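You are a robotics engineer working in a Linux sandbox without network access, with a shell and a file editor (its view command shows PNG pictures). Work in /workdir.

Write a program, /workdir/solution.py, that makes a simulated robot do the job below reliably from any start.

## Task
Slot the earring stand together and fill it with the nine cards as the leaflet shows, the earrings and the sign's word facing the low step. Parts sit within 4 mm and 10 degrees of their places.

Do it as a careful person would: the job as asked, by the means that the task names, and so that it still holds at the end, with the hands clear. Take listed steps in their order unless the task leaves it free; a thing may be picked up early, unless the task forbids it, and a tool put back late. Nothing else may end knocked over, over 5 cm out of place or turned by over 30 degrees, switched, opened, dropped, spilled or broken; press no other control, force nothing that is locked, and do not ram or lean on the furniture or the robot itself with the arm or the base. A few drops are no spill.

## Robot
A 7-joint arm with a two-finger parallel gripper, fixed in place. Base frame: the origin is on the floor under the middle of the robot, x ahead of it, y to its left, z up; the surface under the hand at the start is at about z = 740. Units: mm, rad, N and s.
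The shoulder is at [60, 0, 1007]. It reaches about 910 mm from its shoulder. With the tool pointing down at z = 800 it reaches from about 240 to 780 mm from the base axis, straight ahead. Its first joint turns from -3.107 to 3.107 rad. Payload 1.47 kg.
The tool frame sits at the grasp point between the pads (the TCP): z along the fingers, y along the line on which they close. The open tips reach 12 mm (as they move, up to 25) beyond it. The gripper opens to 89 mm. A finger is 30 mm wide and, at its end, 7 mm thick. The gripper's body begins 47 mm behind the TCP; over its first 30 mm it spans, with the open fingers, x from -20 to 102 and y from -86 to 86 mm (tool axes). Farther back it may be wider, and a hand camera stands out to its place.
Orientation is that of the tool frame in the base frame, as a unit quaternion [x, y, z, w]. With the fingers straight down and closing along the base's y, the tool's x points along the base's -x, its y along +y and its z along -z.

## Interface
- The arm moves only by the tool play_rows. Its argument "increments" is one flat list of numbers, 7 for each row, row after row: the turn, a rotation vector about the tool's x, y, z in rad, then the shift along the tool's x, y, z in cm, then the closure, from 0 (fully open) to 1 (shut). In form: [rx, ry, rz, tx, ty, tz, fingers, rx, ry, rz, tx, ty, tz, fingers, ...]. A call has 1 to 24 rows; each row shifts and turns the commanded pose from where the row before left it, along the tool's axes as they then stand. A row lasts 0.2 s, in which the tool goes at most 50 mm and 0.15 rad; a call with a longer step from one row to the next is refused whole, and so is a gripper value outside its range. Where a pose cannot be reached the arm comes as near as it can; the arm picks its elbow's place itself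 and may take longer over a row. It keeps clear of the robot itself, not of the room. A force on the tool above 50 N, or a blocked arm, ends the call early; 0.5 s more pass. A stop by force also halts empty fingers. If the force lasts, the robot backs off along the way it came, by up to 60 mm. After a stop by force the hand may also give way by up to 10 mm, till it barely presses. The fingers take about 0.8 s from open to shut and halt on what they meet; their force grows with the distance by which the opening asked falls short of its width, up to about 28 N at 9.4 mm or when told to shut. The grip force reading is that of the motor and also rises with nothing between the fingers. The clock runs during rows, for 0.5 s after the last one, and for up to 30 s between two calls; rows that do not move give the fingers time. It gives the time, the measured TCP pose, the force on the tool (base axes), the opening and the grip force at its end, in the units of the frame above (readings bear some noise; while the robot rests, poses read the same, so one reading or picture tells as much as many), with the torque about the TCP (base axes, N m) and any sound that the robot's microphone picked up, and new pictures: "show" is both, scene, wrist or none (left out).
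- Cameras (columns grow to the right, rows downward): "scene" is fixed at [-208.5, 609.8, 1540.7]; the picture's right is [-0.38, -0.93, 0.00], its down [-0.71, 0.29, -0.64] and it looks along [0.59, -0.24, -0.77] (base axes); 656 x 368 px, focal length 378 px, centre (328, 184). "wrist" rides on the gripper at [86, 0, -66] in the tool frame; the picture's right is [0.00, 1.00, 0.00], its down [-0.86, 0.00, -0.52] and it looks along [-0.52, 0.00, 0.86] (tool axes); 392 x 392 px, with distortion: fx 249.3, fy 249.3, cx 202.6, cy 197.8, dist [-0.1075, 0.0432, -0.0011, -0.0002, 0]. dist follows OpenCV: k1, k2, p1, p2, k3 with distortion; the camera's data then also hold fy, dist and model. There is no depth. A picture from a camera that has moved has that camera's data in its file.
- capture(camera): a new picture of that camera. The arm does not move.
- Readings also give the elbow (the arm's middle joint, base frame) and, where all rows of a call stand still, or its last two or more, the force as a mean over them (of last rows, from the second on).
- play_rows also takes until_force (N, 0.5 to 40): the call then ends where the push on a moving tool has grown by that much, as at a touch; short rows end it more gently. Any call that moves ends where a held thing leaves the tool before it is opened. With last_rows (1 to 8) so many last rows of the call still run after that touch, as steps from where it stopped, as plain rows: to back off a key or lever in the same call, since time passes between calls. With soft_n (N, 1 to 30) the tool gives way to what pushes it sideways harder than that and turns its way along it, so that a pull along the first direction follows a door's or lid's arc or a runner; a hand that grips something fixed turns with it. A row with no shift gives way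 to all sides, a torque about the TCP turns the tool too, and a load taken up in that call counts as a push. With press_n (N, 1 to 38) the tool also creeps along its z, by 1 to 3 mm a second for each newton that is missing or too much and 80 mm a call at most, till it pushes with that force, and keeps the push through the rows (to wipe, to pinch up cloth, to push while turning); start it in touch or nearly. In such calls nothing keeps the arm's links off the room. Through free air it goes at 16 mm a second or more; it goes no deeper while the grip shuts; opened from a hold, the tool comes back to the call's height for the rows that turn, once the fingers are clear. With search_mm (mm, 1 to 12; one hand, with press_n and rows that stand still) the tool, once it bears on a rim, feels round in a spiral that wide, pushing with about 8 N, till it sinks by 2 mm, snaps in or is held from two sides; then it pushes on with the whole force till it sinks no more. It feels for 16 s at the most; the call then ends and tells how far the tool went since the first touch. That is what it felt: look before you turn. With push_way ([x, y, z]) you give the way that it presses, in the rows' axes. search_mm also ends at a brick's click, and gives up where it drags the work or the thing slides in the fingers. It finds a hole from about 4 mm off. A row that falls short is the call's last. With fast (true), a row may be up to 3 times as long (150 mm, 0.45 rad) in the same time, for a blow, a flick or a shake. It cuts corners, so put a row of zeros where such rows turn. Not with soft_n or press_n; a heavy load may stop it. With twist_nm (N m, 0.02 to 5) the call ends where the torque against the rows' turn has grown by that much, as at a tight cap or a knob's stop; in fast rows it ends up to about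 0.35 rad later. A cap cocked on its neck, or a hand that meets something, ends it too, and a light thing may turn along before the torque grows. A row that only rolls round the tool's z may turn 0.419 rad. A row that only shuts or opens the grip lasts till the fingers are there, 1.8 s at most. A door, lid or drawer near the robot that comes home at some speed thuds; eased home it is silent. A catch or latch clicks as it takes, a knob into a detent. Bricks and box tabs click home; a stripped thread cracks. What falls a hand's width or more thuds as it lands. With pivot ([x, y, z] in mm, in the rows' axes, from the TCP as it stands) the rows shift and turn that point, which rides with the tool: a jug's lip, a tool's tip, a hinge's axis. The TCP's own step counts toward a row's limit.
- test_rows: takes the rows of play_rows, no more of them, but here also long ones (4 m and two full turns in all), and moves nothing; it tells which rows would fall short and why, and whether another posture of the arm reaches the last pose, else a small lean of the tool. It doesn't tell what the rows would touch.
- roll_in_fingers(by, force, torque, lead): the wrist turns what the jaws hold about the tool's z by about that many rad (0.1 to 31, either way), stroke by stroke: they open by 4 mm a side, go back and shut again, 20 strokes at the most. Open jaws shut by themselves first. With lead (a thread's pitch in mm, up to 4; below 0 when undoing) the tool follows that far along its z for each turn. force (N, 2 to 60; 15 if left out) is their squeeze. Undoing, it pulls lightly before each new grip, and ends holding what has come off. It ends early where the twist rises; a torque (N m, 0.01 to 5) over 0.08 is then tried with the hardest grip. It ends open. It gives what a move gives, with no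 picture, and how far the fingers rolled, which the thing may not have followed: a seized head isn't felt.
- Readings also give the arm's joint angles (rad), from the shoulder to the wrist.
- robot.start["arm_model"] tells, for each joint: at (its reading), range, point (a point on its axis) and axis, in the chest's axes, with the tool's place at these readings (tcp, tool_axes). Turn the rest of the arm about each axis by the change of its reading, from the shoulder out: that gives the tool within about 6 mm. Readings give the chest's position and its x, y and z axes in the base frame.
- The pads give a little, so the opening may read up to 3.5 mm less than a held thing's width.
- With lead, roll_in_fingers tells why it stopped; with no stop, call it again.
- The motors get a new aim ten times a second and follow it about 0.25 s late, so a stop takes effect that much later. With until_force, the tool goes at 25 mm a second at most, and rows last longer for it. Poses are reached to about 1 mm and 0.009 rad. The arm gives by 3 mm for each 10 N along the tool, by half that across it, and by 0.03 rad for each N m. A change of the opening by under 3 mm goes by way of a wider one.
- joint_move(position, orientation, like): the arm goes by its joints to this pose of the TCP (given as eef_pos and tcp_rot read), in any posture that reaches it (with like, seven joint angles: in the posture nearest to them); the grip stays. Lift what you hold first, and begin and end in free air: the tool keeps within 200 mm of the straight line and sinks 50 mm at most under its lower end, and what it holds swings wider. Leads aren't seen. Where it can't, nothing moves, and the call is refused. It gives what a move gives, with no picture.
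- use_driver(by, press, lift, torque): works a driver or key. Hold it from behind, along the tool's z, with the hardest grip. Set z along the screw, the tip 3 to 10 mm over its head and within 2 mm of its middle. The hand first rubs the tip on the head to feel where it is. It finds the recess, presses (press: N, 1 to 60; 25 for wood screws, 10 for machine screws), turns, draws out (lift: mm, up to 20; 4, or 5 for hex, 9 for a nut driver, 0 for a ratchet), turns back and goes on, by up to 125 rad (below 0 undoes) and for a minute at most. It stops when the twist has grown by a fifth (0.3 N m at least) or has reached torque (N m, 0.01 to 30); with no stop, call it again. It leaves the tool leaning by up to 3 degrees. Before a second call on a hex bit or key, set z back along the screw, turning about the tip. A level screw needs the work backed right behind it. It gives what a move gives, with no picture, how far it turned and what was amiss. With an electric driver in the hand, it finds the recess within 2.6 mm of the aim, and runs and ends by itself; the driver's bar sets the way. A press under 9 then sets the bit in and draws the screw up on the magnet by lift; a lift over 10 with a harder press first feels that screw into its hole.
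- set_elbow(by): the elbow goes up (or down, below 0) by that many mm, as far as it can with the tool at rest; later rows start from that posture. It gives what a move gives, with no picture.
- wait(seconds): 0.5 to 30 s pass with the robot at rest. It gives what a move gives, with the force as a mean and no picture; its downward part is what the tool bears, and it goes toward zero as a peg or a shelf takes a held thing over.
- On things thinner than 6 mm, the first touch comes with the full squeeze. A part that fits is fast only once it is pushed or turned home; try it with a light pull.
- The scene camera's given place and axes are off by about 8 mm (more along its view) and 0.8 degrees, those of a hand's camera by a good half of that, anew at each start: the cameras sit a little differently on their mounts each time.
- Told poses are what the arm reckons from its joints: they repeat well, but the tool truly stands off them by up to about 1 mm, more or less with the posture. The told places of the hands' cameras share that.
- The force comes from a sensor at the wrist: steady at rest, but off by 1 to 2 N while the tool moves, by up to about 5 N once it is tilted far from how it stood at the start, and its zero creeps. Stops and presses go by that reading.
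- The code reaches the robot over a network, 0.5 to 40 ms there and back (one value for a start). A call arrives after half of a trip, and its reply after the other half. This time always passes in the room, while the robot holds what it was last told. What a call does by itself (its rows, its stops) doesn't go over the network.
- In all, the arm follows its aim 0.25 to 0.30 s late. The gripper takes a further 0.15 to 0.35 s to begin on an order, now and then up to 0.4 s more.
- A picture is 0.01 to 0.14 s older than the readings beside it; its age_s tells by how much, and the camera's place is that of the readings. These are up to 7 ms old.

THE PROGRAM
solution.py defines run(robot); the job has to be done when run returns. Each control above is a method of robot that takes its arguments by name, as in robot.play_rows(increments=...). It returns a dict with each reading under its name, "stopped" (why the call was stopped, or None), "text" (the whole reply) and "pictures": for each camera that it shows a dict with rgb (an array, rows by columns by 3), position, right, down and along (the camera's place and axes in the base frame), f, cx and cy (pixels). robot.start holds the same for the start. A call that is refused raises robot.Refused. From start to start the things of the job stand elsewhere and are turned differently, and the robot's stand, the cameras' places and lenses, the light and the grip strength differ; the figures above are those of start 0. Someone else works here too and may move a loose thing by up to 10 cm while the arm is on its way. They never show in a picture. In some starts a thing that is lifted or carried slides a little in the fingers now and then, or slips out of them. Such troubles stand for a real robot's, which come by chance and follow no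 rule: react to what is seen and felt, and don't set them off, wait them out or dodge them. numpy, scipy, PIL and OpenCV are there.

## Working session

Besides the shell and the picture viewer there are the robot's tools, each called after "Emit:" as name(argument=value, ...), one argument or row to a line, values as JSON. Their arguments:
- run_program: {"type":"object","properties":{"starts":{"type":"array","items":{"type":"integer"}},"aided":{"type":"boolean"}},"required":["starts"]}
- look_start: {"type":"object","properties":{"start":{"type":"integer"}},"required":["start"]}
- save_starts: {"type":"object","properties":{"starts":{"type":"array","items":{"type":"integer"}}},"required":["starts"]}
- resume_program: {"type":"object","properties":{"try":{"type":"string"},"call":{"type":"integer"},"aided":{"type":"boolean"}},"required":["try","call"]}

Start 0 reads:
time: 0.0
eef_pos: [452.3, 190.7, 1044.4]
tcp_rot: [0.001, 1.0, 0.0, 0.0]
force: [0.0, 0.0, 0.0]
moment: [0.0, 0.0, 0.0]
gripper_width: 88.9
gripper_force: 0.0
joint angles: [1.665, -0.337, -1.052, 1.967, -0.298, 1.356, -2.436]
elbow: [112.0, -66.9, 1292.0]
chest position: [0.1, -0.1, 1007.1]
chest axes: [[1.0, 0.0, 0.0], [0.0, 1.0, 0.0], [0.0, 0.0, 1.0]]
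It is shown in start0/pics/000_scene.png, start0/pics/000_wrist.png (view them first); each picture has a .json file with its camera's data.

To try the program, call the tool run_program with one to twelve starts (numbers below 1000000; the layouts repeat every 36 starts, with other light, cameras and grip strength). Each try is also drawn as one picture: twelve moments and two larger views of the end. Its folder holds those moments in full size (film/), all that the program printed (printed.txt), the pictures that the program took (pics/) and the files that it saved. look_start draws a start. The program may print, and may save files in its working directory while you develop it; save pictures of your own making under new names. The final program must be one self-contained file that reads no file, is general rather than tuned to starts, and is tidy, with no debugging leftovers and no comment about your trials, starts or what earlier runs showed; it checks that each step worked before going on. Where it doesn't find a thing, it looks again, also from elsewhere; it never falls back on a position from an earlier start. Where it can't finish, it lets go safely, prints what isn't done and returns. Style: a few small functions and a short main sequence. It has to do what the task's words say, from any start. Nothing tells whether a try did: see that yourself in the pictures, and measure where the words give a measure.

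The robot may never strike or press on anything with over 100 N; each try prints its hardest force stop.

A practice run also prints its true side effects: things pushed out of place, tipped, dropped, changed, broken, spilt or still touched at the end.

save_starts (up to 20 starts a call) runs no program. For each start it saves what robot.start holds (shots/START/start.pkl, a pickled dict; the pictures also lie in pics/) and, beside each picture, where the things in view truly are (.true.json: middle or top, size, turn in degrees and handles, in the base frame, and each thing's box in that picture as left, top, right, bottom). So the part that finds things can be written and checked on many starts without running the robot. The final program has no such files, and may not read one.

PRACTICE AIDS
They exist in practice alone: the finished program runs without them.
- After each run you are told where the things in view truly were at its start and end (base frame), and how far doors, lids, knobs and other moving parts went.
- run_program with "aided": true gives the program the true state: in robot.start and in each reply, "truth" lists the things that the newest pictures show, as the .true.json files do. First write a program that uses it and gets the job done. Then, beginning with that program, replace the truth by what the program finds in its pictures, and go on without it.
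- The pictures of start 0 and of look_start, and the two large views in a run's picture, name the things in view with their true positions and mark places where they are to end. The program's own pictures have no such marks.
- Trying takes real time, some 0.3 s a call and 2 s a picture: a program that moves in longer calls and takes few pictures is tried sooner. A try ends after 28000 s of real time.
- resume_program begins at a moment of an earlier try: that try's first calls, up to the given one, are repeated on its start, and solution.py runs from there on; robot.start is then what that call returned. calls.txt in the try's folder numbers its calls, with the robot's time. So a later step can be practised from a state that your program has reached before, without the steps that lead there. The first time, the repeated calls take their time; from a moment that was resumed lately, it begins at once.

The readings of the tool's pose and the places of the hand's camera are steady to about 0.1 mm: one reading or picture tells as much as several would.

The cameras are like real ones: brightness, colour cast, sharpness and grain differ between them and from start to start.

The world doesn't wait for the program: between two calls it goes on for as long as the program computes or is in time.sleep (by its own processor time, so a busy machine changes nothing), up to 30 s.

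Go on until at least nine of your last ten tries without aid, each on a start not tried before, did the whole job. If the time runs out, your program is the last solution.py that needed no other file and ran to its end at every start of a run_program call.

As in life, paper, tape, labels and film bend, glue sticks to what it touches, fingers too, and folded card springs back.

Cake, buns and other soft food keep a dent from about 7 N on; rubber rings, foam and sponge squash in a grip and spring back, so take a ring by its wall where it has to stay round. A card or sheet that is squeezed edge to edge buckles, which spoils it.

```bash
cd /workdir; ls -laR . | head -50; cat start0/pics/*.json; nproc; free -g; python3 -c "import cv2, scipy, numpy; print(cv2.__version__, scipy.__version__, numpy.__version__)"
```

```text
.:
total 16
drwxr-xr-x  4 agent agent 4096 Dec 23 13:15 .
drwxr-xr-x 22 root  root  4096 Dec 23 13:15 ..
drwxr-xr-x  2 agent agent 4096 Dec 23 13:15 pics
drwxr-xr-x  3 agent agent 4096 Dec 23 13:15 start0

./pics:
total 8
drwxr-xr-x 2 agent agent 4096 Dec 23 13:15 .
drwxr-xr-x 4 agent agent 4096 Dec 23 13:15 ..

./start0:
total 12
drwxr-xr-x 3 agent agent 4096 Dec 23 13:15 .
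drwxr-xr-x 4 agent agent 4096 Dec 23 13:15 ..
drwxr-xr-x 2 agent agent 4096 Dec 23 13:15 pics

./start0/pics:
total 628
drwxr-xr-x 2 agent agent   4096 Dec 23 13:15 .
drwxr-xr-x 3 agent agent   4096 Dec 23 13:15 ..
-rw-r--r-- 1 agent agent    195 Jan  1  1970 000_scene.json
-rw-r--r-- 1 agent agent 382801 Jan  1  1970 000_scene.png
-rw-r--r-- 1 agent agent    275 Jan  1  1970 000_wrist.json
-rw-r--r-- 1 agent agent 240977 Jan  1  1970 000_wrist.png
{"position": [-208.5, 609.8, 1540.7], "right": [-0.375, -0.927, 0.0], "down": [-0.7112, 0.2877, -0.6415], "along": [0.5947, -0.2405, -0.7672], "f": 378.1, "cx": 328.0, "cy": 184.0, "age_s": 0.03}{"position": [364.9, 191.3, 1111.5], "right": [0.0004, 1.0, -0.0002], "down": [0.8554, -0.0002, 0.5181], "along": [0.5181, -0.0004, -0.8554], "f": 249.3, "cx": 202.6, "cy": 197.8, "fy": 249.3, "dist": [-0.1075, 0.0432, -0.0011, -0.0002, 0], "model": "radial", "age_s": 0.031}2
               total        used        free      shared  buff/cache   available
Mem:               3           0           3           0           0           3
Swap:              0           0           0
4.12.0 1.16.1 2.3.5
```

View /workdir/start0/pics/000_scene.png

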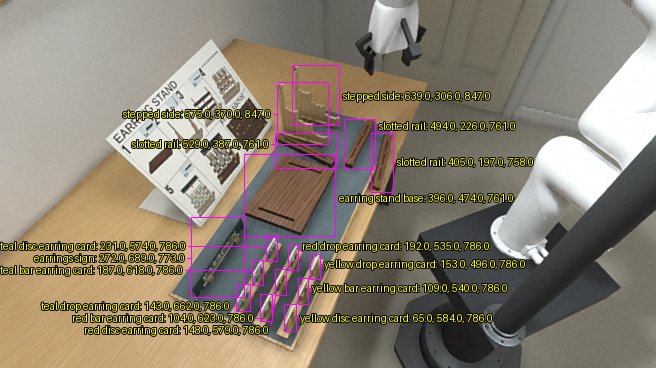

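View /workdir/start0/pics/000_wrist.png

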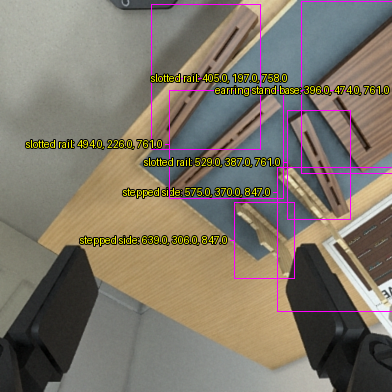

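Emit:
save_starts(
  starts=[0,1,2,3,4,5,6,7,8,9,10,11,12,13,14,15,16,17,18,19],
)

```text
shots/0: start.pkl, pics/000_scene.true.json, pics/000_wrist.true.json
shots/1: start.pkl, pics/000_scene.true.json, pics/000_wrist.true.json
shots/2: start.pkl, pics/000_scene.true.json, pics/000_wrist.true.json
shots/3: start.pkl, pics/000_scene.true.json, pics/000_wrist.true.json
shots/4: start.pkl, pics/000_scene.true.json, pics/000_wrist.true.json
shots/5: start.pkl, pics/000_scene.true.json, pics/000_wrist.true.json
shots/6: start.pkl, pics/000_scene.true.json, pics/000_wrist.true.json
shots/7: start.pkl, pics/000_scene.true.json, pics/000_wrist.true.json
shots/8: start.pkl, pics/000_scene.true.json, pics/000_wrist.true.json
shots/9: start.pkl, pics/000_scene.true.json, pics/000_wrist.true.json
shots/10: start.pkl, pics/000_scene.true.json, pics/000_wrist.true.json
shots/11: start.pkl, pics/000_scene.true.json, pics/000_wrist.true.json
shots/12: start.pkl, pics/000_scene.true.json, pics/000_wrist.true.json
shots/13: start.pkl, pics/000_scene.true.json, pics/000_wrist.true.json
shots/14: start.pkl, pics/000_scene.true.json, pics/000_wrist.true.json
shots/15: start.pkl, pics/000_scene.true.json, pics/000_wrist.true.json
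shots/16: start.pkl, pics/000_scene.true.json, pics/000_wrist.true.json
shots/17: start.pkl, pics/000_scene.true.json, pics/000_wrist.true.json
shots/18: start.pkl, pics/000_scene.true.json, pics/000_wrist.true.json
shots/19: start.pkl, pics/000_scene.true.json, pics/000_wrist.true.json
```

Emit:
look_start(
  start=1,
)

```text
time: 0.0
eef_pos: [380.7, 133.5, 1050.0]
tcp_rot: [-0.001, 1.0, 0.001, 0.001]
force: [0.0, 0.0, 0.0]
moment: [0.0, 0.0, 0.0]
gripper_width: 88.8
gripper_force: 0.0
joint angles: [1.276, -0.613, -0.665, 2.218, -0.367, 1.435, -2.388]
elbow: [52.0, -138.1, 1269.9]
chest position: [-0.1, -0.0, 1006.9]
chest axes: [[1.0, 0.0, 0.0], [0.0, 1.0, 0.0], [0.0, 0.0, 1.0]]
pictures: runs/002_start1/pics/000_scene.png, runs/002_start1/pics/000_wrist.png
```

```bash
cd /workdir; ls shots/0 shots/0/pics; cat shots/0/pics/000_scene.true.json; echo; python3 -c "
import pickle
d=pickle.load(open('shots/0/start.pkl','rb'))
for k,v in d.items():
    if k=='pictures':
        for c,p in v.items(): print(c,{a:(b if a!='rgb' else b.shape) for a,b in p.items()})
    else: print(k,v)
"
```

```text
shots/0:
pics
start.pkl

shots/0/pics:
000_scene.json
000_scene.png
000_scene.true.json
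000_wrist.json
000_wrist.png
000_wrist.true.json
{"time_s": 0.0, "things": [{"name": "stepped side", "centre": [575.0, 370.0, 847.0], "size": [6.0, 146.0, 185.0], "yaw": -45.0, "tilt": 0, "foot_top_z": [755.0, 940.0], "box": [277, 82, 328, 144]}, {"name": "stepped side", "centre": [639.0, 306.0, 847.0], "size": [6.0, 146.0, 185.0], "yaw": -45.0, "tilt": 0, "foot_top_z": [755.0, 940.0], "box": [292, 65, 339, 125]}, {"name": "slotted rail", "centre": [405.0, 197.0, 758.0], "size": [200.0, 24.0, 18.0], "yaw": 143.0, "tilt": 21, "foot_top_z": [740.0, 776.0], "box": [371, 133, 393, 192]}, {"name": "red disc earring card", "centre": [148.0, 579.0, 786.0], "size": [42.0, 7.0, 56.0], "yaw": -45.0, "tilt": 7, "foot_top_z": [757.0, 814.0], "box": [275, 269, 286, 295]}, {"name": "teal disc earring card", "centre": [231.0, 574.0, 786.0], "size": [42.0, 7.0, 56.0], "yaw": -45.0, "tilt": 7, "foot_top_z": [757.0, 814.0], "box": [266, 237, 277, 261]}, {"name": "yellow disc earring card", "centre": [65.0, 584.0, 786.0], "size": [42.0, 7.0, 56.0], "yaw": -45.0, "tilt": 7, "foot_top_z": [757.0, 814.0], "box": [284, 304, 296, 331]}, {"name": "slotted rail", "centre": [494.0, 226.0, 761.0], "size": [200.0, 24.0, 18.0], "yaw": -45.0, "tilt": 0, "foot_top_z": [752.0, 770.0], "box": [344, 119, 375, 169]}, {"name": "teal drop earring card", "centre": [143.0, 662.0, 786.0], "size": [42.0, 8.0, 56.0], "yaw": -45.0, "tilt": 7, "foot_top_z": [757.0, 814.0], "box": [236, 284, 250, 311]}, {"name": "yellow drop earring card", "centre": [153.0, 496.0, 786.0], "size": [42.0, 8.0, 56.0], "yaw": -45.0, "tilt": 7, "foot_top_z": [757.0, 814.0], "box": [310, 254, 320, 279]}, {"name": "red drop earring card", "centre": [192.0, 535.0, 786.0], "size": [42.0, 8.0, 56.0], "yaw": -45.0, "tilt": 7, "foot_top_z": [757.0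, 814.0], "box": [288, 245, 298, 270]}, {"name": "slotted rail", "centre": [529.0, 387.0, 761.0], "size": [200.0, 24.0, 18.0], "yaw": 35.0, "tilt": 0, "foot_top_z": [752.0, 770.0], "box": [275, 133, 336, 168]}, {"name": "yellow bar earring card", "centre": [109.0, 540.0, 786.0], "size": [42.0, 8.0, 56.0], "yaw": -45.0, "tilt": 7, "foot_top_z": [757.0, 814.0], "box": [298, 278, 308, 304]}, {"name": "red bar earring card", "centre": [104.0, 623.0, 786.0], "size": [42.0, 8.0, 56.0], "yaw": -45.0, "tilt": 7, "foot_top_z": [757.0, 814.0], "box": [260, 294, 272, 321]}, {"name": "teal bar earring card", "centre": [187.0, 618.0, 786.0], "size": [42.0, 8.0, 56.0], "yaw": -45.0, "tilt": 7, "foot_top_z": [757.0, 814.0], "box": [252, 260, 263, 285]}, {"name": "earrings sign", "centre": [272.0, 689.0, 773.0], "size": [200.0, 4.0, 42.0], "yaw": -45.0, "tilt": 0, "foot_top_z": [752.0, 794.0], "box": [191, 217, 244, 297]}, {"name": "earring stand base", "centre": [396.0, 474.0, 761.0], "size": [220.0, 160.0, 18.0], "yaw": -45.0, "tilt": 0, "foot_top_z": [752.0, 770.0], "box": [244, 154, 335, 236]}]}
stopped None
text time: 0.0
eef_pos: [452.3, 190.7, 1044.4]
tcp_rot: [0.001, 1.0, 0.0, 0.0]
force: [0.0, 0.0, 0.0]
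moment: [0.0, 0.0, 0.0]
gripper_width: 88.9
gripper_force: 0.0
joint angles: [1.665, -0.337, -1.052, 1.967, -0.298, 1.356, -2.436]
elbow: [112.0, -66.9, 1292.0]
chest position: [0.1, -0.1, 1007.1]
chest axes: [[1.0, 0.0, 0.0], [0.0, 1.0, 0.0], [0.0, 0.0, 1.0]]
time 0.0
eef_pos [452.3, 190.7, 1044.4]
tcp_rot [0.001, 1.0, 0.0, 0.0]
force [0.0, 0.0, 0.0]
moment [0.0, 0.0, 0.0]
gripper_width 88.9
gripper_force 0.0
joint angles [1.665, -0.337, -1.052, 1.967, -0.298, 1.356, -2.436]
elbow [112.0, -66.9, 1292.0]
chest position [0.1, -0.1, 1007.1]
chest axes [[1.0, 0.0, 0.0], [0.0, 1.0, 0.0], [0.0, 0.0, 1.0]]
scene {'position': array([-208.5,  609.8, 1540.7]), 'right': array([-0.375, -0.927,  0.   ]), 'down': array([-0.7112,  0.2877, -0.6415]), 'along': array([ 0.5947, -0.2405, -0.7672]), 'f': 378.1, 'cx': 328.0, 'cy': 184.0, 'age_s': 0.03, 'rgb': (368, 656, 3)}
wrist {'position': array([ 364.9,  191.3, 1111.5]), 'right': array([ 4.e-04,  1.e+00, -2.e-04]), 'down': array([ 8.554e-01, -2.000e-04,  5.181e-01]), 'along': array([ 5.181e-01, -4.000e-04, -8.554e-01]), 'f': 249.3, 'cx': 202.6, 'cy': 197.8, 'fy': 249.3, 'dist': array([-0.1075,  0.0432, -0.0011, -0.0002,  0.    ]), 'model': 'radial', 'age_s': 0.031, 'rgb': (392, 392, 3)}
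arm_model {'at': [1.66557, -0.33598, -1.05331, 1.96716, -0.2981, 1.35577, -2.43735], 'range': [[-3.05433, 3.05433], [-2.02458, 2.05949], [-3.05433, 3.05433], [-0.05236, 3.15905], [-3.05433, 3.05433], [-1.65806, 3.10669], [-3.05433, 3.05433]], 'point': [[60.0, 0.0, 0.0], [60.0, 0.0, 0.0], [69.1, -96.2, 276.6], [112.2, -67.4, 285.2], [394.3, 141.8, 284.3], [394.3, 141.8, 284.3], [452.2, 190.8, 187.2]], 'axis': [[0.0, 0.0, 1.0], [-0.9955, -0.0947, 0.0], [0.0312, -0.3283, 0.9441], [-0.5702, 0.7699, 0.2866], [0.7452, 0.6316, -0.214], [-0.6466, 0.7628, -0.0004], [-0.0003, -0.0007, -1.0]], 'slides': [False, False, False, False, False, False, False], 'tcp': [452.2, 190.7, 37.4], 'tool_axes': [[-1.0, 0.0012, 0.0003], [0.0012, 1.0, -0.0007], [-0.0003, -0.0007, -1.0]]}
```

Emit:
save_starts(
  starts=[20,21,22,23,24,25,26,27,28,29,30,31,32,33,34,35],
)

```text
shots/20: start.pkl, pics/000_scene.true.json, pics/000_wrist.true.json
shots/21: start.pkl, pics/000_scene.true.json, pics/000_wrist.true.json
shots/22: start.pkl, pics/000_scene.true.json, pics/000_wrist.true.json
shots/23: start.pkl, pics/000_scene.true.json, pics/000_wrist.true.json
shots/24: start.pkl, pics/000_scene.true.json, pics/000_wrist.true.json
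shots/25: start.pkl, pics/000_scene.true.json, pics/000_wrist.true.json
shots/26: start.pkl, pics/000_scene.true.json, pics/000_wrist.true.json
shots/27: start.pkl, pics/000_scene.true.json, pics/000_wrist.true.json
shots/28: start.pkl, pics/000_scene.true.json, pics/000_wrist.true.json
shots/29: start.pkl, pics/000_scene.true.json, pics/000_wrist.true.json
shots/30: start.pkl, pics/000_scene.true.json, pics/000_wrist.true.json
shots/31: start.pkl, pics/000_scene.true.json, pics/000_wrist.true.json
shots/32: start.pkl, pics/000_scene.true.json, pics/000_wrist.true.json
shots/33: start.pkl, pics/000_scene.true.json, pics/000_wrist.true.json
shots/34: start.pkl, pics/000_scene.true.json, pics/000_wrist.true.json
shots/35: start.pkl, pics/000_scene.true.json, pics/000_wrist.true.json
```

View /workdir/runs/002_start1/pics/000_scene.png

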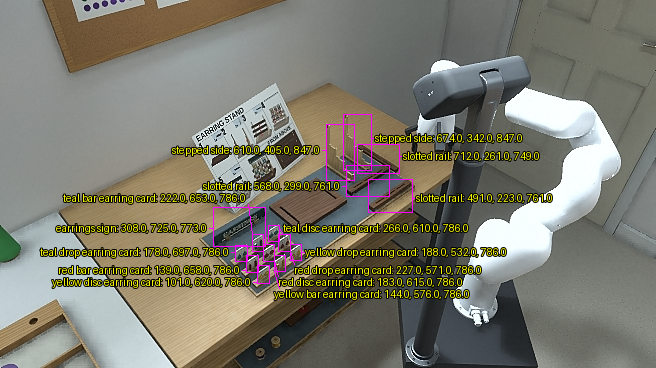

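```bash
cd /workdir; mkdir -p tmp; cat > tmp/mont.py <<'E'
import pickle, numpy as np, cv2, json
for g in range(4):
    ims=[]
    for s in range(g*9,g*9+9):
        d=pickle.load(open(f'shots/{s}/start.pkl','rb'))
        im=d['pictures']['scene']['rgb'][...,::-1].copy()
        cv2.putText(im,str(s),(5,25),0,0.9,(0,0,255),2)
        ims.append(im)
    cv2.imwrite(f'tmp/m{g}.png',np.vstack([np.hstack(ims[i*3:i*3+3]) for i in range(3)]))
for s in range(36):
    d=pickle.load(open(f'shots/{s}/start.pkl','rb'))
    t=json.load(open(f'shots/{s}/pics/000_scene.true.json'))['things']
    b=[x for x in t if 'base' in x['name']]
    print(s,len(t),d['eef_pos'],d['pictures']['scene']['position'],d['pictures']['scene']['f'],d['chest position'],[ (x['centre'],x['yaw'],x['size']) for x in b])
E
python3 tmp/mont.py
```

```text
0 16 [452.3, 190.7, 1044.4] [-208.5  609.8 1540.7] 378.1 [0.1, -0.1, 1007.1] [([396.0, 474.0, 761.0], -45.0, [220.0, 160.0, 18.0])]
1 15 [380.7, 133.5, 1050.0] [-823.9  416.4 1970.2] 505.5 [-0.1, -0.0, 1006.9] []
2 16 [297.6, 396.8, 1034.1] [ -44.8 -664.3 1564. ] 505.5 [-0.1, -0.0, 1007.2] []
3 16 [169.7, 484.8, 1063.9] [-557.9  866.  1735.1] 505.5 [0.0, -0.0, 1007.0] [([325.0, 474.0, 761.0], -45.0, [220.0, 160.0, 18.0])]
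4 16 [405.1, 348.1, 1031.4] [-677.3  653.7 1498.1] 505.5 [-0.1, -0.1, 1007.0] [([396.0, 474.0, 761.0], -45.0, [220.0, 160.0, 18.0])]
5 16 [406.8, 346.5, 1029.1] [ 501.9 -580.  1424.6] 421.2 [0.0, -0.1, 1007.0] []
6 15 [-14.8, 411.5, 1008.8] [ 620.1 -184.3 1490.5] 383.2 [-0.1, -0.1, 1007.0] []
7 15 [412.0, 110.4, 1066.7] [-648.9  527.  1702.1] 505.5 [-0.0, 0.0, 1006.9] []
8 16 [302.8, 349.5, 1076.2] [-471.1  430.6 1359. ] 479.9 [-0.1, 0.1, 1007.1] [([325.0, 474.0, 761.0], -45.0, [220.0, 160.0, 18.0])]
9 14 [332.6, 130.5, 1023.3] [ 990.5 -422.2 1600.3] 505.5 [0.0, -0.0, 1007.0] []
10 16 [100.9, 492.2, 1056.3] [-367.5  785.4 1397. ] 406.0 [0.0, 0.1, 1006.9] []
11 16 [69.2, 436.5, 1016.3] [ 732.5 -571.9 1606. ] 505.5 [0.0, -0.1, 1006.9] []
12 15 [12.7, 482.0, 1022.7] [ 642.7 -283.4 1405.6] 399.7 [-0.1, 0.0, 1007.0] []
13 16 [306.4, 297.3, 1044.1] [-474.6  764.7 1376.6] 458.4 [0.0, -0.0, 1007.1] [([325.0, 544.0, 761.0], -45.0, [220.0, 160.0, 18.0])]
14 16 [267.0, 236.6, 999.1] [-157.5  630.9 1609.3] 380.4 [-0.1, 0.1, 1007.0] []
15 16 [246.0, 327.6, 1088.2] [ 404.9 -331.1 1381. ] 439.2 [0.0, 0.1, 1007.1] [([361.0, 438.0, 761.0], -45.0, [220.0, 160.0, 18.0])]
16 16 [81.8, 513.8, 1084.5] [ 692.3 -150.5 1530.2] 358.5 [-0.0, 0.1, 1007.0] []
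17 16 [134.2, 332.6, 1036.1] [ 724.4 -426.8 1834.7] 505.5 [0.0, 0.1, 1007.1] []
18 15 [107.6, 401.3, 1092.6] [ 783.1 -233.1 1428. ] 400.5 [-0.2, 0.1, 1007.1] []
19 16 [188.4, 309.5, 1086.4] [-440.8  314.9 1345.9] 505.5 [-0.1, -0.0, 1007.0] []
20 16 [457.5, 275.6, 1002.6] [-470.9  740.9 1363.2] 452.5 [-0.0, 0.1, 1007.0] [([325.0, 544.0, 761.0], -45.0, [220.0, 160.0, 18.0])]
21 16 [129.2, 354.9, 1007.7] [-198.7  802.5 1560.1] 382.5 [-0.0, 0.2, 1006.9] []
22 16 [62.7, 434.5, 1027.8] [ 460.3 -200.9 1563.9] 412.9 [0.1, -0.0, 1007.2] []
23 16 [20.0, 507.9, 1010.1] [ 339.5  -90.6 1618.2] 399.4 [-0.0, 0.1, 1007.0] []
24 16 [478.5, 236.2, 1000.1] [-282.5  670.2 1405.2] 417.3 [-0.0, 0.1, 1007.0] [([431.0, 438.0, 761.0], -45.0, [220.0, 160.0, 18.0])]
25 16 [143.0, 421.7, 1004.5] [ 788.6 -281.1 1409.4] 427.0 [0.2, 0.1, 1007.2] []
26 16 [339.6, 158.9, 1092.1] [-291.7  321.4 1643. ] 421.6 [0.1, -0.0, 1006.9] [([290.0, 438.0, 761.0], -45.0, [220.0, 160.0, 18.0])]
27 16 [124.6, 446.9, 1007.3] [-195.1  790.  1585.5] 404.3 [-0.1, 0.0, 1007.0] []
28 16 [107.8, 438.6, 1050.0] [ 865.4 -226.3 1442. ] 379.0 [0.1, -0.0, 1007.0] []
29 15 [393.9, 121.7, 1062.1] [-182.1  923.5 1497. ] 410.2 [-0.0, -0.3, 1006.9] []
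30 16 [455.2, -83.8, 1034.3] [ -18.6  536.3 1629. ] 493.5 [-0.2, -0.1, 1007.0] [([565.0, 205.0, 761.0], -90.0, [220.0, 160.0, 18.0])]
31 16 [293.3, 388.4, 1083.3] [ 330.7 -264.1 1511.2] 436.0 [-0.1, 0.1, 1007.0] [([396.0, 474.0, 761.0], -45.0, [220.0, 160.0, 18.0])]
32 16 [116.4, 422.9, 1055.3] [ 624.4   -2.  1517.2] 378.0 [-0.1, -0.0, 1007.1] []
33 16 [268.0, 350.5, 1076.0] [-510.9  649.7 1818.1] 505.5 [-0.0, -0.1, 1007.1] [([325.0, 544.0, 761.0], -45.0, [220.0, 160.0, 18.0])]
34 16 [456.3, -78.5, 1023.0] [ 362.7  784.7 1478.8] 393.6 [-0.1, 0.1, 1006.9] [([515.0, 155.0, 761.0], -90.0, [220.0, 160.0, 18.0])]
35 15 [-63.8, 362.0, 1061.0] [-246.9  745.3 1520.8] 387.8 [-0.1, -0.2, 1007.1] []
```

View /workdir/tmp/m0.png

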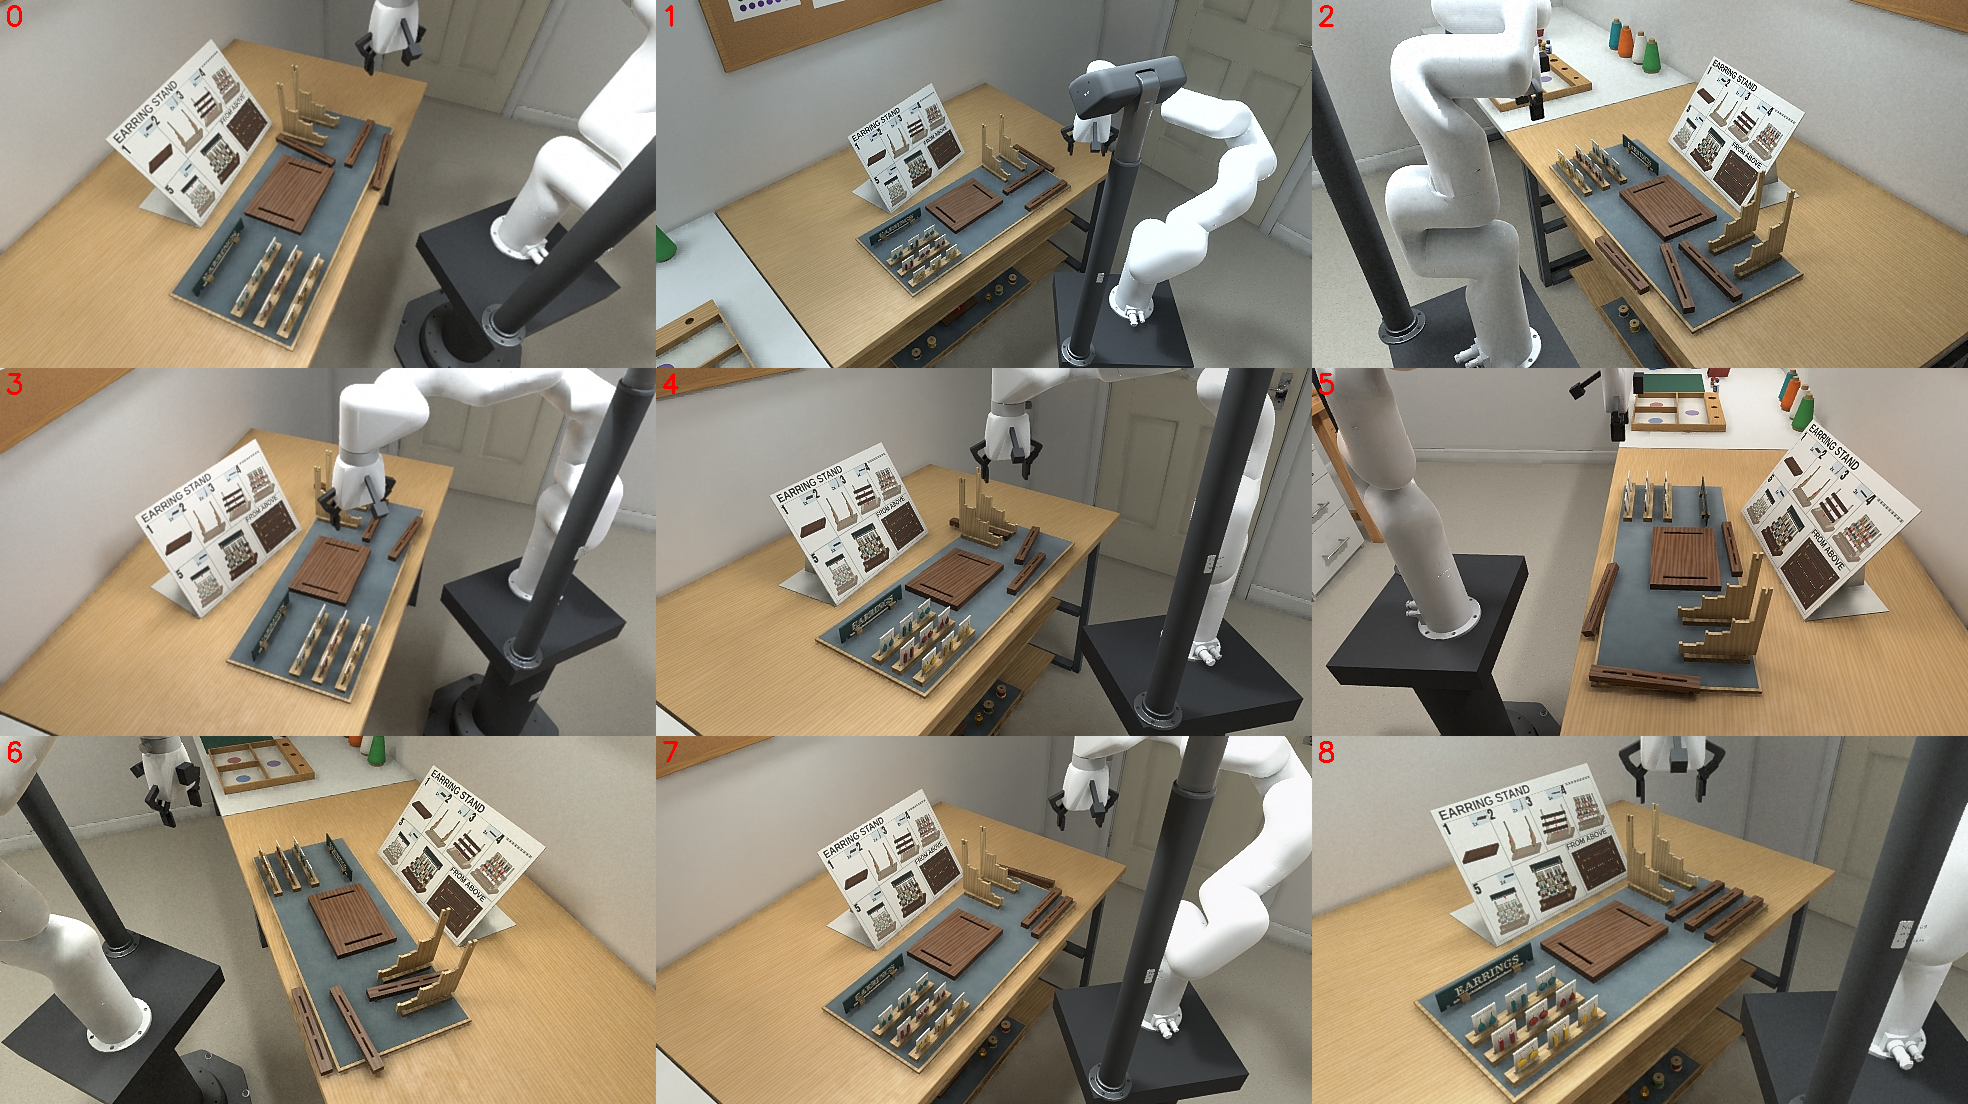

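```bash
cd /workdir; cat > tmp/rel.py <<'E'
import pickle, numpy as np, json
names=set()
for s in range(36):
    t=json.load(open(f'shots/{s}/pics/000_scene.true.json'))['things']
    t2=json.load(open(f'shots/{s}/pics/000_wrist.true.json'))['things']
    for x in t2:
        if not any(x['name']==y['name'] and x.get('centre')==y.get('centre') for y in t): t.append(x)
    names|={x['name'] for x in t}
    sg=[x for x in t if 'sign' in x['name']][0]
    a=np.radians(sg['yaw']); R=np.array([[np.cos(a),-np.sin(a)],[np.sin(a),np.cos(a)]])
    o=np.array(sg['centre'][:2])-R@np.array([-240,64.5])
    def f(x):
        c=x.get('centre',x.get('top'))
        p=R.T@(np.array(c[:2])-o); return f"({p[0]:.0f},{p[1]:.0f},{c[2]:.0f} y{(x['yaw']-sg['yaw']+180)%360-180:.0f} t{x.get('tilt')})"
    print(s,o.round(),sg['yaw'],'rails',*[f(x) for x in t if 'rail' in x['name']])
    if s in(0,1,30,34):
        for x in t:
            if 'rail' not in x['name']: print('     ',x['name'],f(x),x['size'],x['foot_top_z'])
print(names)
E
python3 tmp/rel.py
```

```text
0 [396. 474.] -45.0 rails (202,-189,758 y-172 t21) (244,-106,761 y0 t0) (155,33,761 y80 t0)
      stepped side (200,53,847 y0 t0) [6.0, 146.0, 185.0] [755.0, 940.0]
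      stepped side (290,53,847 y0 t0) [6.0, 146.0, 185.0] [755.0, 940.0]
      red disc earring card (-250,-101,786 y0 t7) [42.0, 7.0, 56.0] [757.0, 814.0]
      teal disc earring card (-188,-46,786 y0 t7) [42.0, 7.0, 56.0] [757.0, 814.0]
      yellow disc earring card (-312,-156,786 y0 t7) [42.0, 7.0, 56.0] [757.0, 814.0]
      teal drop earring card (-312,-46,786 y0 t7) [42.0, 8.0, 56.0] [757.0, 814.0]
      yellow drop earring card (-188,-156,786 y0 t7) [42.0, 8.0, 56.0] [757.0, 814.0]
      red drop earring card (-188,-101,786 y0 t7) [42.0, 8.0, 56.0] [757.0, 814.0]
      yellow bar earring card (-250,-156,786 y0 t7) [42.0, 8.0, 56.0] [757.0, 814.0]
      red bar earring card (-312,-101,786 y0 t7) [42.0, 8.0, 56.0] [757.0, 814.0]
      teal bar earring card (-250,-46,786 y0 t7) [42.0, 8.0, 56.0] [757.0, 814.0]
      earrings sign (-240,64,773 y0 t0) [200.0, 4.0, 42.0] [752.0, 794.0]
      earring stand base (-0,0,761 y0 t0) [220.0, 160.0, 18.0] [752.0, 770.0]
1 [432. 510.] -45.0 rails (244,-161,761 y0 t0) (374,22,749 y-90 t0) (245,-53,761 y0 t0)
      stepped side (200,52,847 y0 t0) [6.0, 146.0, 185.0] [755.0, 940.0]
      stepped side (290,52,847 y0 t0) [6.0, 146.0, 185.0] [755.0, 940.0]
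      red disc earring card (-251,-102,786 y0 t7) [42.0, 7.0, 56.0] [757.0, 814.0]
      teal disc earring card (-188,-47,786 y0 t7) [42.0, 7.0, 56.0] [757.0, 814.0]
      yellow disc earring card (-312,-156,786 y0 t7) [42.0, 7.0, 56.0] [757.0, 814.0]
      teal drop earring card (-312,-47,786 y0 t7) [42.0, 8.0, 56.0] [757.0, 814.0]
      yellow drop earring card (-188,-157,786 y0 t7) [42.0, 8.0, 56.0] [757.0, 814.0]
      red drop earring card (-188,-102,786 y0 t7) [42.0, 8.0, 56.0] [757.0, 814.0]
      yellow bar earring card (-251,-157,786 y0 t7) [42.0, 8.0, 56.0] [757.0, 814.0]
      red bar earring card (-312,-102,786 y0 t7) [42.0, 8.0, 56.0] [757.0, 814.0]
      teal bar earring card (-250,-47,786 y0 t7) [42.0, 8.0, 56.0] [757.0, 814.0]
      earrings sign (-240,64,773 y0 t0) [200.0, 4.0, 42.0] [752.0, 794.0]
2 [566. 205.] -90.0 rails (115,-204,749 y-178 t0) (224,-127,761 y161 t0) (245,-53,761 y0 t0)
3 [326. 474.] -45.0 rails (195,-160,761 y-9 t0) (333,89,761 y-99 t0) (244,-52,761 y0 t0)
4 [396. 474.] -45.0 rails (121,-145,761 y4 t0) (251,-77,761 y-166 t0) (253,91,761 y-87 t0)
5 [566. 205.] -90.0 rails (146,-186,760 y-9 t23) (350,-83,761 y-95 t0) (-40,118,761 y-179 t0)
6 [396. 474.] -45.0 rails (253,-199,749 y179 t0) (288,-114,761 y-177 t0) (240,43,761 y85 t0)
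7 [361. 439.] -45.0 rails (245,-160,761 y0 t0) (264,-114,761 y-180 t0) (374,17,757 y-79 t16)
8 [326. 474.] -45.0 rails (244,-161,761 y0 t0) (244,-106,761 y0 t0) (244,-52,761 y0 t0)
9 [432. 510.] -45.0 rails (244,-161,761 y0 t0) (331,-100,761 y176 t0) (259,92,761 y88 t0)
10 [326. 545.] -45.0 rails (244,-161,761 y0 t0) (245,-107,761 y0 t0) (245,-53,761 y0 t0)
11 [432. 439.] -45.0 rails (304,-155,761 y-174 t0) (245,-107,761 y0 t0) (245,-53,761 y0 t0)
12 [396. 404.] -45.0 rails (245,-160,761 y0 t0) (245,-107,761 y0 t0) (245,-53,761 y0 t0)
13 [326. 545.] -45.0 rails (213,-173,761 y-168 t0) (245,-107,761 y0 t0) (384,120,752 y88 t90)
14 [396. 545.] -45.0 rails (245,-160,761 y0 t0) (267,-102,761 y-177 t0) (245,-53,761 y0 t0)
15 [361. 439.] -45.0 rails (245,-160,761 y0 t0) (245,-107,761 y0 t0) (245,-53,761 y0 t0)
16 [361. 439.] -45.0 rails (92,-172,761 y-4 t0) (304,-120,761 y-178 t0) (282,-77,761 y-2 t0)
17 [361. 439.] -45.0 rails (70,121,761 y-10 t0) (306,-105,761 y0 t0) (345,132,761 y98 t7)
18 [432. 439.] -45.0 rails (190,-184,760 y11 t21) (245,-107,761 y0 t0) (358,36,761 y94 t0)
19 [361. 368.] -45.0 rails (218,-177,761 y177 t0) (210,-128,761 y3 t0) (244,-52,761 y0 t0)
20 [326. 545.] -45.0 rails (115,-201,749 y-3 t0) (245,-107,761 y0 t0) (363,82,760 y114 t13)
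21 [290. 510.] -45.0 rails (188,-155,761 y-7 t0) (245,-107,761 y0 t0) (245,-53,761 y0 t0)
22 [326. 404.] -45.0 rails (244,-161,761 y0 t0) (245,-107,761 y0 t0) (245,-53,761 y0 t0)
23 [290. 439.] -45.0 rails (131,-185,760 y13 t19) (245,-107,761 y0 t0) (245,-53,761 y0 t0)
24 [432. 439.] -45.0 rails (261,-198,749 y179 t0) (141,24,761 y95 t0) (383,43,754 y-82 t34)
25 [396. 404.] -45.0 rails (245,-160,761 y0 t0) (245,-107,761 y0 t0) (349,55,761 y96 t0)
26 [290. 439.] -45.0 rails (181,-177,761 y5 t0) (245,-107,761 y0 t0) (343,36,761 y-81 t0)
27 [396. 545.] -45.0 rails (245,-160,761 y0 t0) (311,-119,761 y2 t0) (372,52,759 y-68 t11)
28 [432. 439.] -45.0 rails (73,-203,749 y-179 t0) (345,-155,761 y33 t0) (245,-53,761 y0 t0)
29 [361. 510.] -45.0 rails (245,-160,761 y0 t0) (245,-107,761 y0 t0) (382,75,752 y-91 t90)
30 [566. 205.] -90.0 rails (370,84,759 y-71 t13) (222,-156,761 y-149 t0) (245,-53,761 y0 t0)
      stepped side (200,52,847 y0 t0) [6.0, 146.0, 185.0] [755.0, 940.0]
      stepped side (290,52,847 y0 t0) [6.0, 146.0, 185.0] [755.0, 940.0]
      red disc earring card (-250,-101,786 y0 t7) [42.0, 7.0, 56.0] [757.0, 814.0]
      teal disc earring card (-188,-46,786 y0 t7) [42.0, 7.0, 56.0] [757.0, 814.0]
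      yellow disc earring card (-312,-156,786 y0 t7) [42.0, 7.0, 56.0] [757.0, 814.0]
      teal drop earring card (-312,-46,786 y0 t7) [42.0, 8.0, 56.0] [757.0, 814.0]
      yellow drop earring card (-188,-156,786 y0 t7) [42.0, 8.0, 56.0] [757.0, 814.0]
      red drop earring card (-188,-101,786 y0 t7) [42.0, 8.0, 56.0] [757.0, 814.0]
      yellow bar earring card (-250,-156,786 y0 t7) [42.0, 8.0, 56.0] [757.0, 814.0]
      red bar earring card (-312,-101,786 y0 t7) [42.0, 8.0, 56.0] [757.0, 814.0]
      teal bar earring card (-250,-46,786 y0 t7) [42.0, 8.0, 56.0] [757.0, 814.0]
      earrings sign (-240,65,773 y0 t0) [200.0, 4.0, 42.0] [752.0, 794.0]
      earring stand base (-0,-0,761 y0 t0) [220.0, 160.0, 18.0] [752.0, 770.0]
31 [396. 474.] -45.0 rails (317,-204,752 y-173 t90) (244,-106,761 y0 t0) (244,-52,761 y0 t0)
32 [290. 510.] -45.0 rails (181,-189,758 y171 t20) (159,-117,761 y-180 t0) (245,-53,761 y0 t0)
33 [326. 545.] -45.0 rails (244,-161,761 y0 t0) (245,-107,761 y0 t0) (245,-53,761 y0 t0)
34 [516. 155.] -90.0 rails (172,-162,761 y-175 t0) (225,-106,761 y4 t0) (245,-53,761 y0 t0)
      stepped side (200,52,847 y0 t0) [6.0, 146.0, 185.0] [755.0, 940.0]
      stepped side (290,52,847 y0 t0) [6.0, 146.0, 185.0] [755.0, 940.0]
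      red disc earring card (-250,-101,786 y0 t7) [42.0, 7.0, 56.0] [757.0, 814.0]
      teal disc earring card (-188,-46,786 y0 t7) [42.0, 7.0, 56.0] [757.0, 814.0]
      yellow disc earring card (-312,-156,786 y0 t7) [42.0, 7.0, 56.0] [757.0, 814.0]
      teal drop earring card (-312,-46,786 y0 t7) [42.0, 8.0, 56.0] [757.0, 814.0]
      yellow drop earring card (-188,-156,786 y0 t7) [42.0, 8.0, 56.0] [757.0, 814.0]
      red drop earring card (-188,-101,786 y0 t7) [42.0, 8.0, 56.0] [757.0, 814.0]
      yellow bar earring card (-250,-156,786 y0 t7) [42.0, 8.0, 56.0] [757.0, 814.0]
      red bar earring card (-312,-101,786 y0 t7) [42.0, 8.0, 56.0] [757.0, 814.0]
      teal bar earring card (-250,-46,786 y0 t7) [42.0, 8.0, 56.0] [757.0, 814.0]
      earrings sign (-240,65,773 y0 t0) [200.0, 4.0, 42.0] [752.0, 794.0]
      earring stand base (-0,-0,761 y0 t0) [220.0, 160.0, 18.0] [752.0, 770.0]
35 [290. 439.] -45.0 rails (-28,-108,761 y1 t0) (245,-107,761 y0 t0) (245,-53,761 y0 t0)
{'slotted rail', 'red bar earring card', 'yellow bar earring card', 'yellow disc earring card', 'stepped side', 'earring stand board', 'red drop earring card', 'red disc earring card', 'earring stand base', 'teal disc earring card', 'teal bar earring card', 'teal drop earring card', 'earrings sign', 'yellow drop earring card'}
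```

View /workdir/tmp/m3.png

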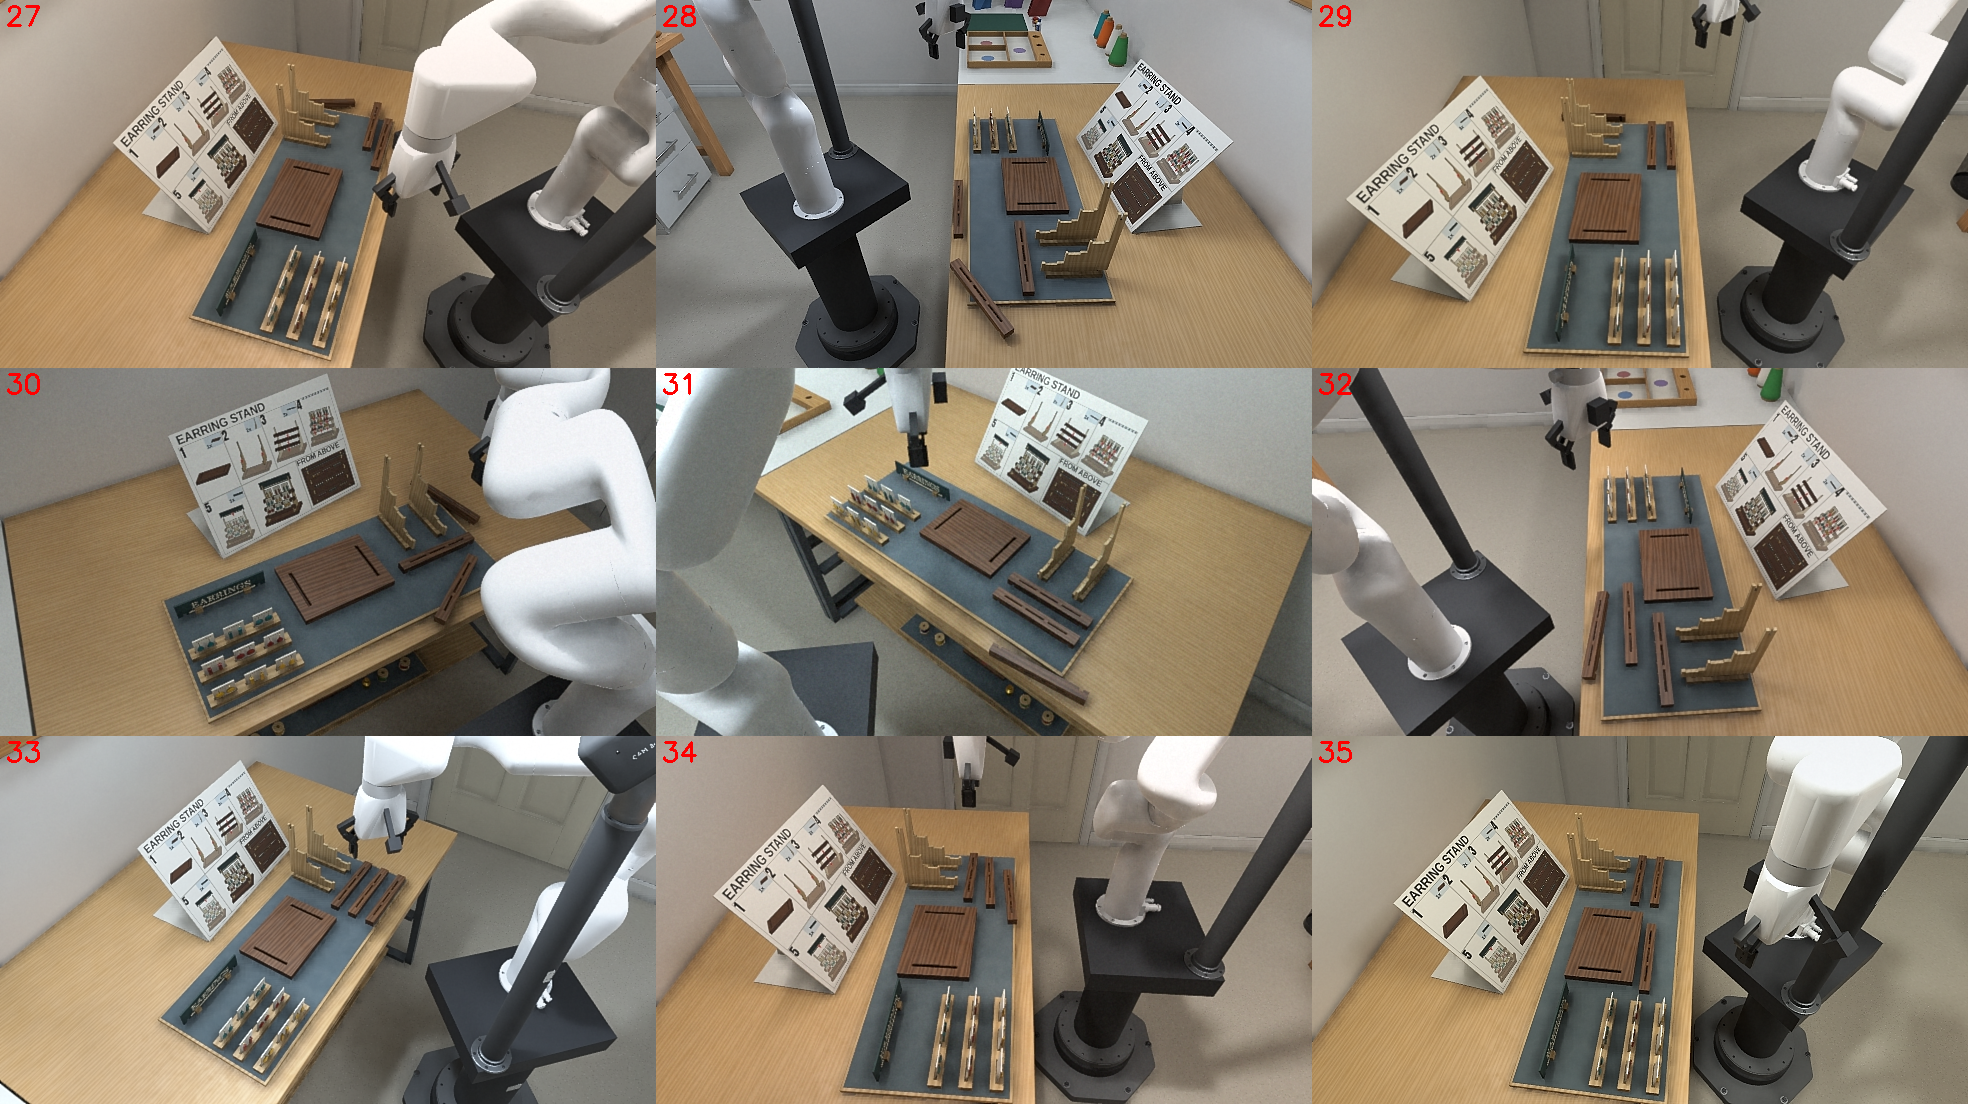

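```bash
cd /workdir; cat > tmp/rel2.py <<'E'
import pickle, numpy as np, json, collections
D=collections.defaultdict(list)
for s in range(36):
    t=json.load(open(f'shots/{s}/pics/000_scene.true.json'))['things']
    sg=[x for x in t if 'sign' in x['name']][0]
    a=np.radians(sg['yaw']); R=np.array([[np.cos(a),-np.sin(a)],[np.sin(a),np.cos(a)]])
    o=np.array(sg['centre'][:2])-R@np.array([-240,65])
    for x in t:
        if 'rail' in x['name']: continue
        if 'board' in x['name'] and s<3: print(x)
        c=x.get('centre',x.get('top'))
        p=R.T@(np.array(c[:2])-o)
        n=x['name']+('1' if 'side' in x['name'] and p[0]>250 else '')
        D[n].append([*p,c[2],x['yaw']-sg['yaw']])
for k,v in D.items():
    v=np.array(v); print(k,len(v),v.mean(0).round(1),v.std(0).round(1))
for s in range(36):
    d=pickle.load(open(f'shots/{s}/start.pkl','rb'))
    w=d['pictures']['wrist']
    from scipy.spatial.transform import Rotation as Ro
    R=Ro.from_quat(d['tcp_rot']).as_matrix()
    if s<8: print(s,(R.T@(w['position']-d['eef_pos'])).round(1),(R.T@w['along']).round(3),w['f'],w['fy'],w['cx'],w['cy'],w['dist'],w['rgb'].shape, d['pictures']['scene'].get('dist'))
E
python3 tmp/rel2.py
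```

```text
{'name': 'earring stand board', 'centre': [540.0, 205.0, 753.0], 'size': [720.0, 310.0, 26.0], 'yaw': -90.0, 'tilt': 0, 'foot_top_z': [740.0, 766.0], 'box': [237, 138, 492, 334]}
stepped side 36 [200.  53. 847.   0.] [0.5 0.4 0.  0. ]
stepped side1 36 [289.9  53.1 847.    0. ] [0.4 0.3 0.  0. ]
red disc earring card 36 [-250.2 -100.8  786.     0. ] [0.3 0.3 0.  0. ]
teal disc earring card 36 [-188.1  -45.8  786.     0. ] [0.3 0.3 0.  0. ]
yellow disc earring card 35 [-312.1 -155.7  786.     0. ] [0.  0.1 0.  0. ]
teal drop earring card 36 [-312.1  -46.1  786.     0. ] [0.4 0.5 0.  0. ]
yellow drop earring card 36 [-188.1 -156.   786.     0. ] [0.3 0.3 0.  0. ]
red drop earring card 36 [-188.1 -100.9  786.     0. ] [0.3 0.3 0.  0. ]
yellow bar earring card 36 [-250.2 -155.9  786.     0. ] [0.3 0.3 0.  0. ]
red bar earring card 36 [-312.2 -100.9  786.     0. ] [0.5 0.4 0.  0. ]
teal bar earring card 36 [-250.1  -45.9  786.     0. ] [0.5 0.4 0.  0. ]
earrings sign 36 [-240.   65.  773.    0.] [0. 0. 0. 0.]
earring stand base 13 [-2.00e-01 -1.00e-01  7.61e+02  0.00e+00] [0.4 0.5 0.  0. ]
earring stand board 15 [-1.00e-01 -2.50e+01  7.53e+02  0.00e+00] [0.3 0.3 0.  0. ]
0 [ 87.4   0.4 -67.1] [-0.518  0.001  0.855] 249.3 249.3 202.6 197.8 [-0.1075  0.0432 -0.0011 -0.0002  0.    ] (392, 392, 3) None
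1 [ 86.9  -1.2 -67.4] [-0.517  0.001  0.856] 249.3 249.3 202.6 197.8 [-0.1075  0.0432 -0.0011 -0.0002  0.    ] (392, 392, 3) None
2 [ 85.4   0.  -66.9] [-0.516  0.     0.856] 249.3 249.3 202.6 197.8 [-0.1075  0.0432 -0.0011 -0.0002  0.    ] (392, 392, 3) None
3 [ 86.7   1.  -67.1] [-0.518  0.     0.855] 249.3 249.3 202.6 197.8 [-0.1075  0.0432 -0.0011 -0.0002  0.    ] (392, 392, 3) None
4 [ 86.4  -0.9 -66.9] [-0.517 -0.002  0.856] 249.3 249.3 202.6 197.8 [-0.1075  0.0432 -0.0011 -0.0002  0.    ] (392, 392, 3) None
5 [ 87.5   0.3 -67.1] [-0.516  0.001  0.857] 249.3 249.3 202.6 197.8 [-0.1075  0.0432 -0.0011 -0.0002  0.    ] (392, 392, 3) None
6 [ 85.9   0.8 -67.2] [-0.516 -0.001  0.856] 249.3 249.3 202.6 197.8 [-0.1075  0.0432 -0.0011 -0.0002  0.    ] (392, 392, 3) None
7 [ 87.2   0.4 -66.8] [-0.518  0.001  0.855] 249.3 249.3 202.6 197.8 [-0.1075  0.0432 -0.0011 -0.0002  0.    ] (392, 392, 3) None
```

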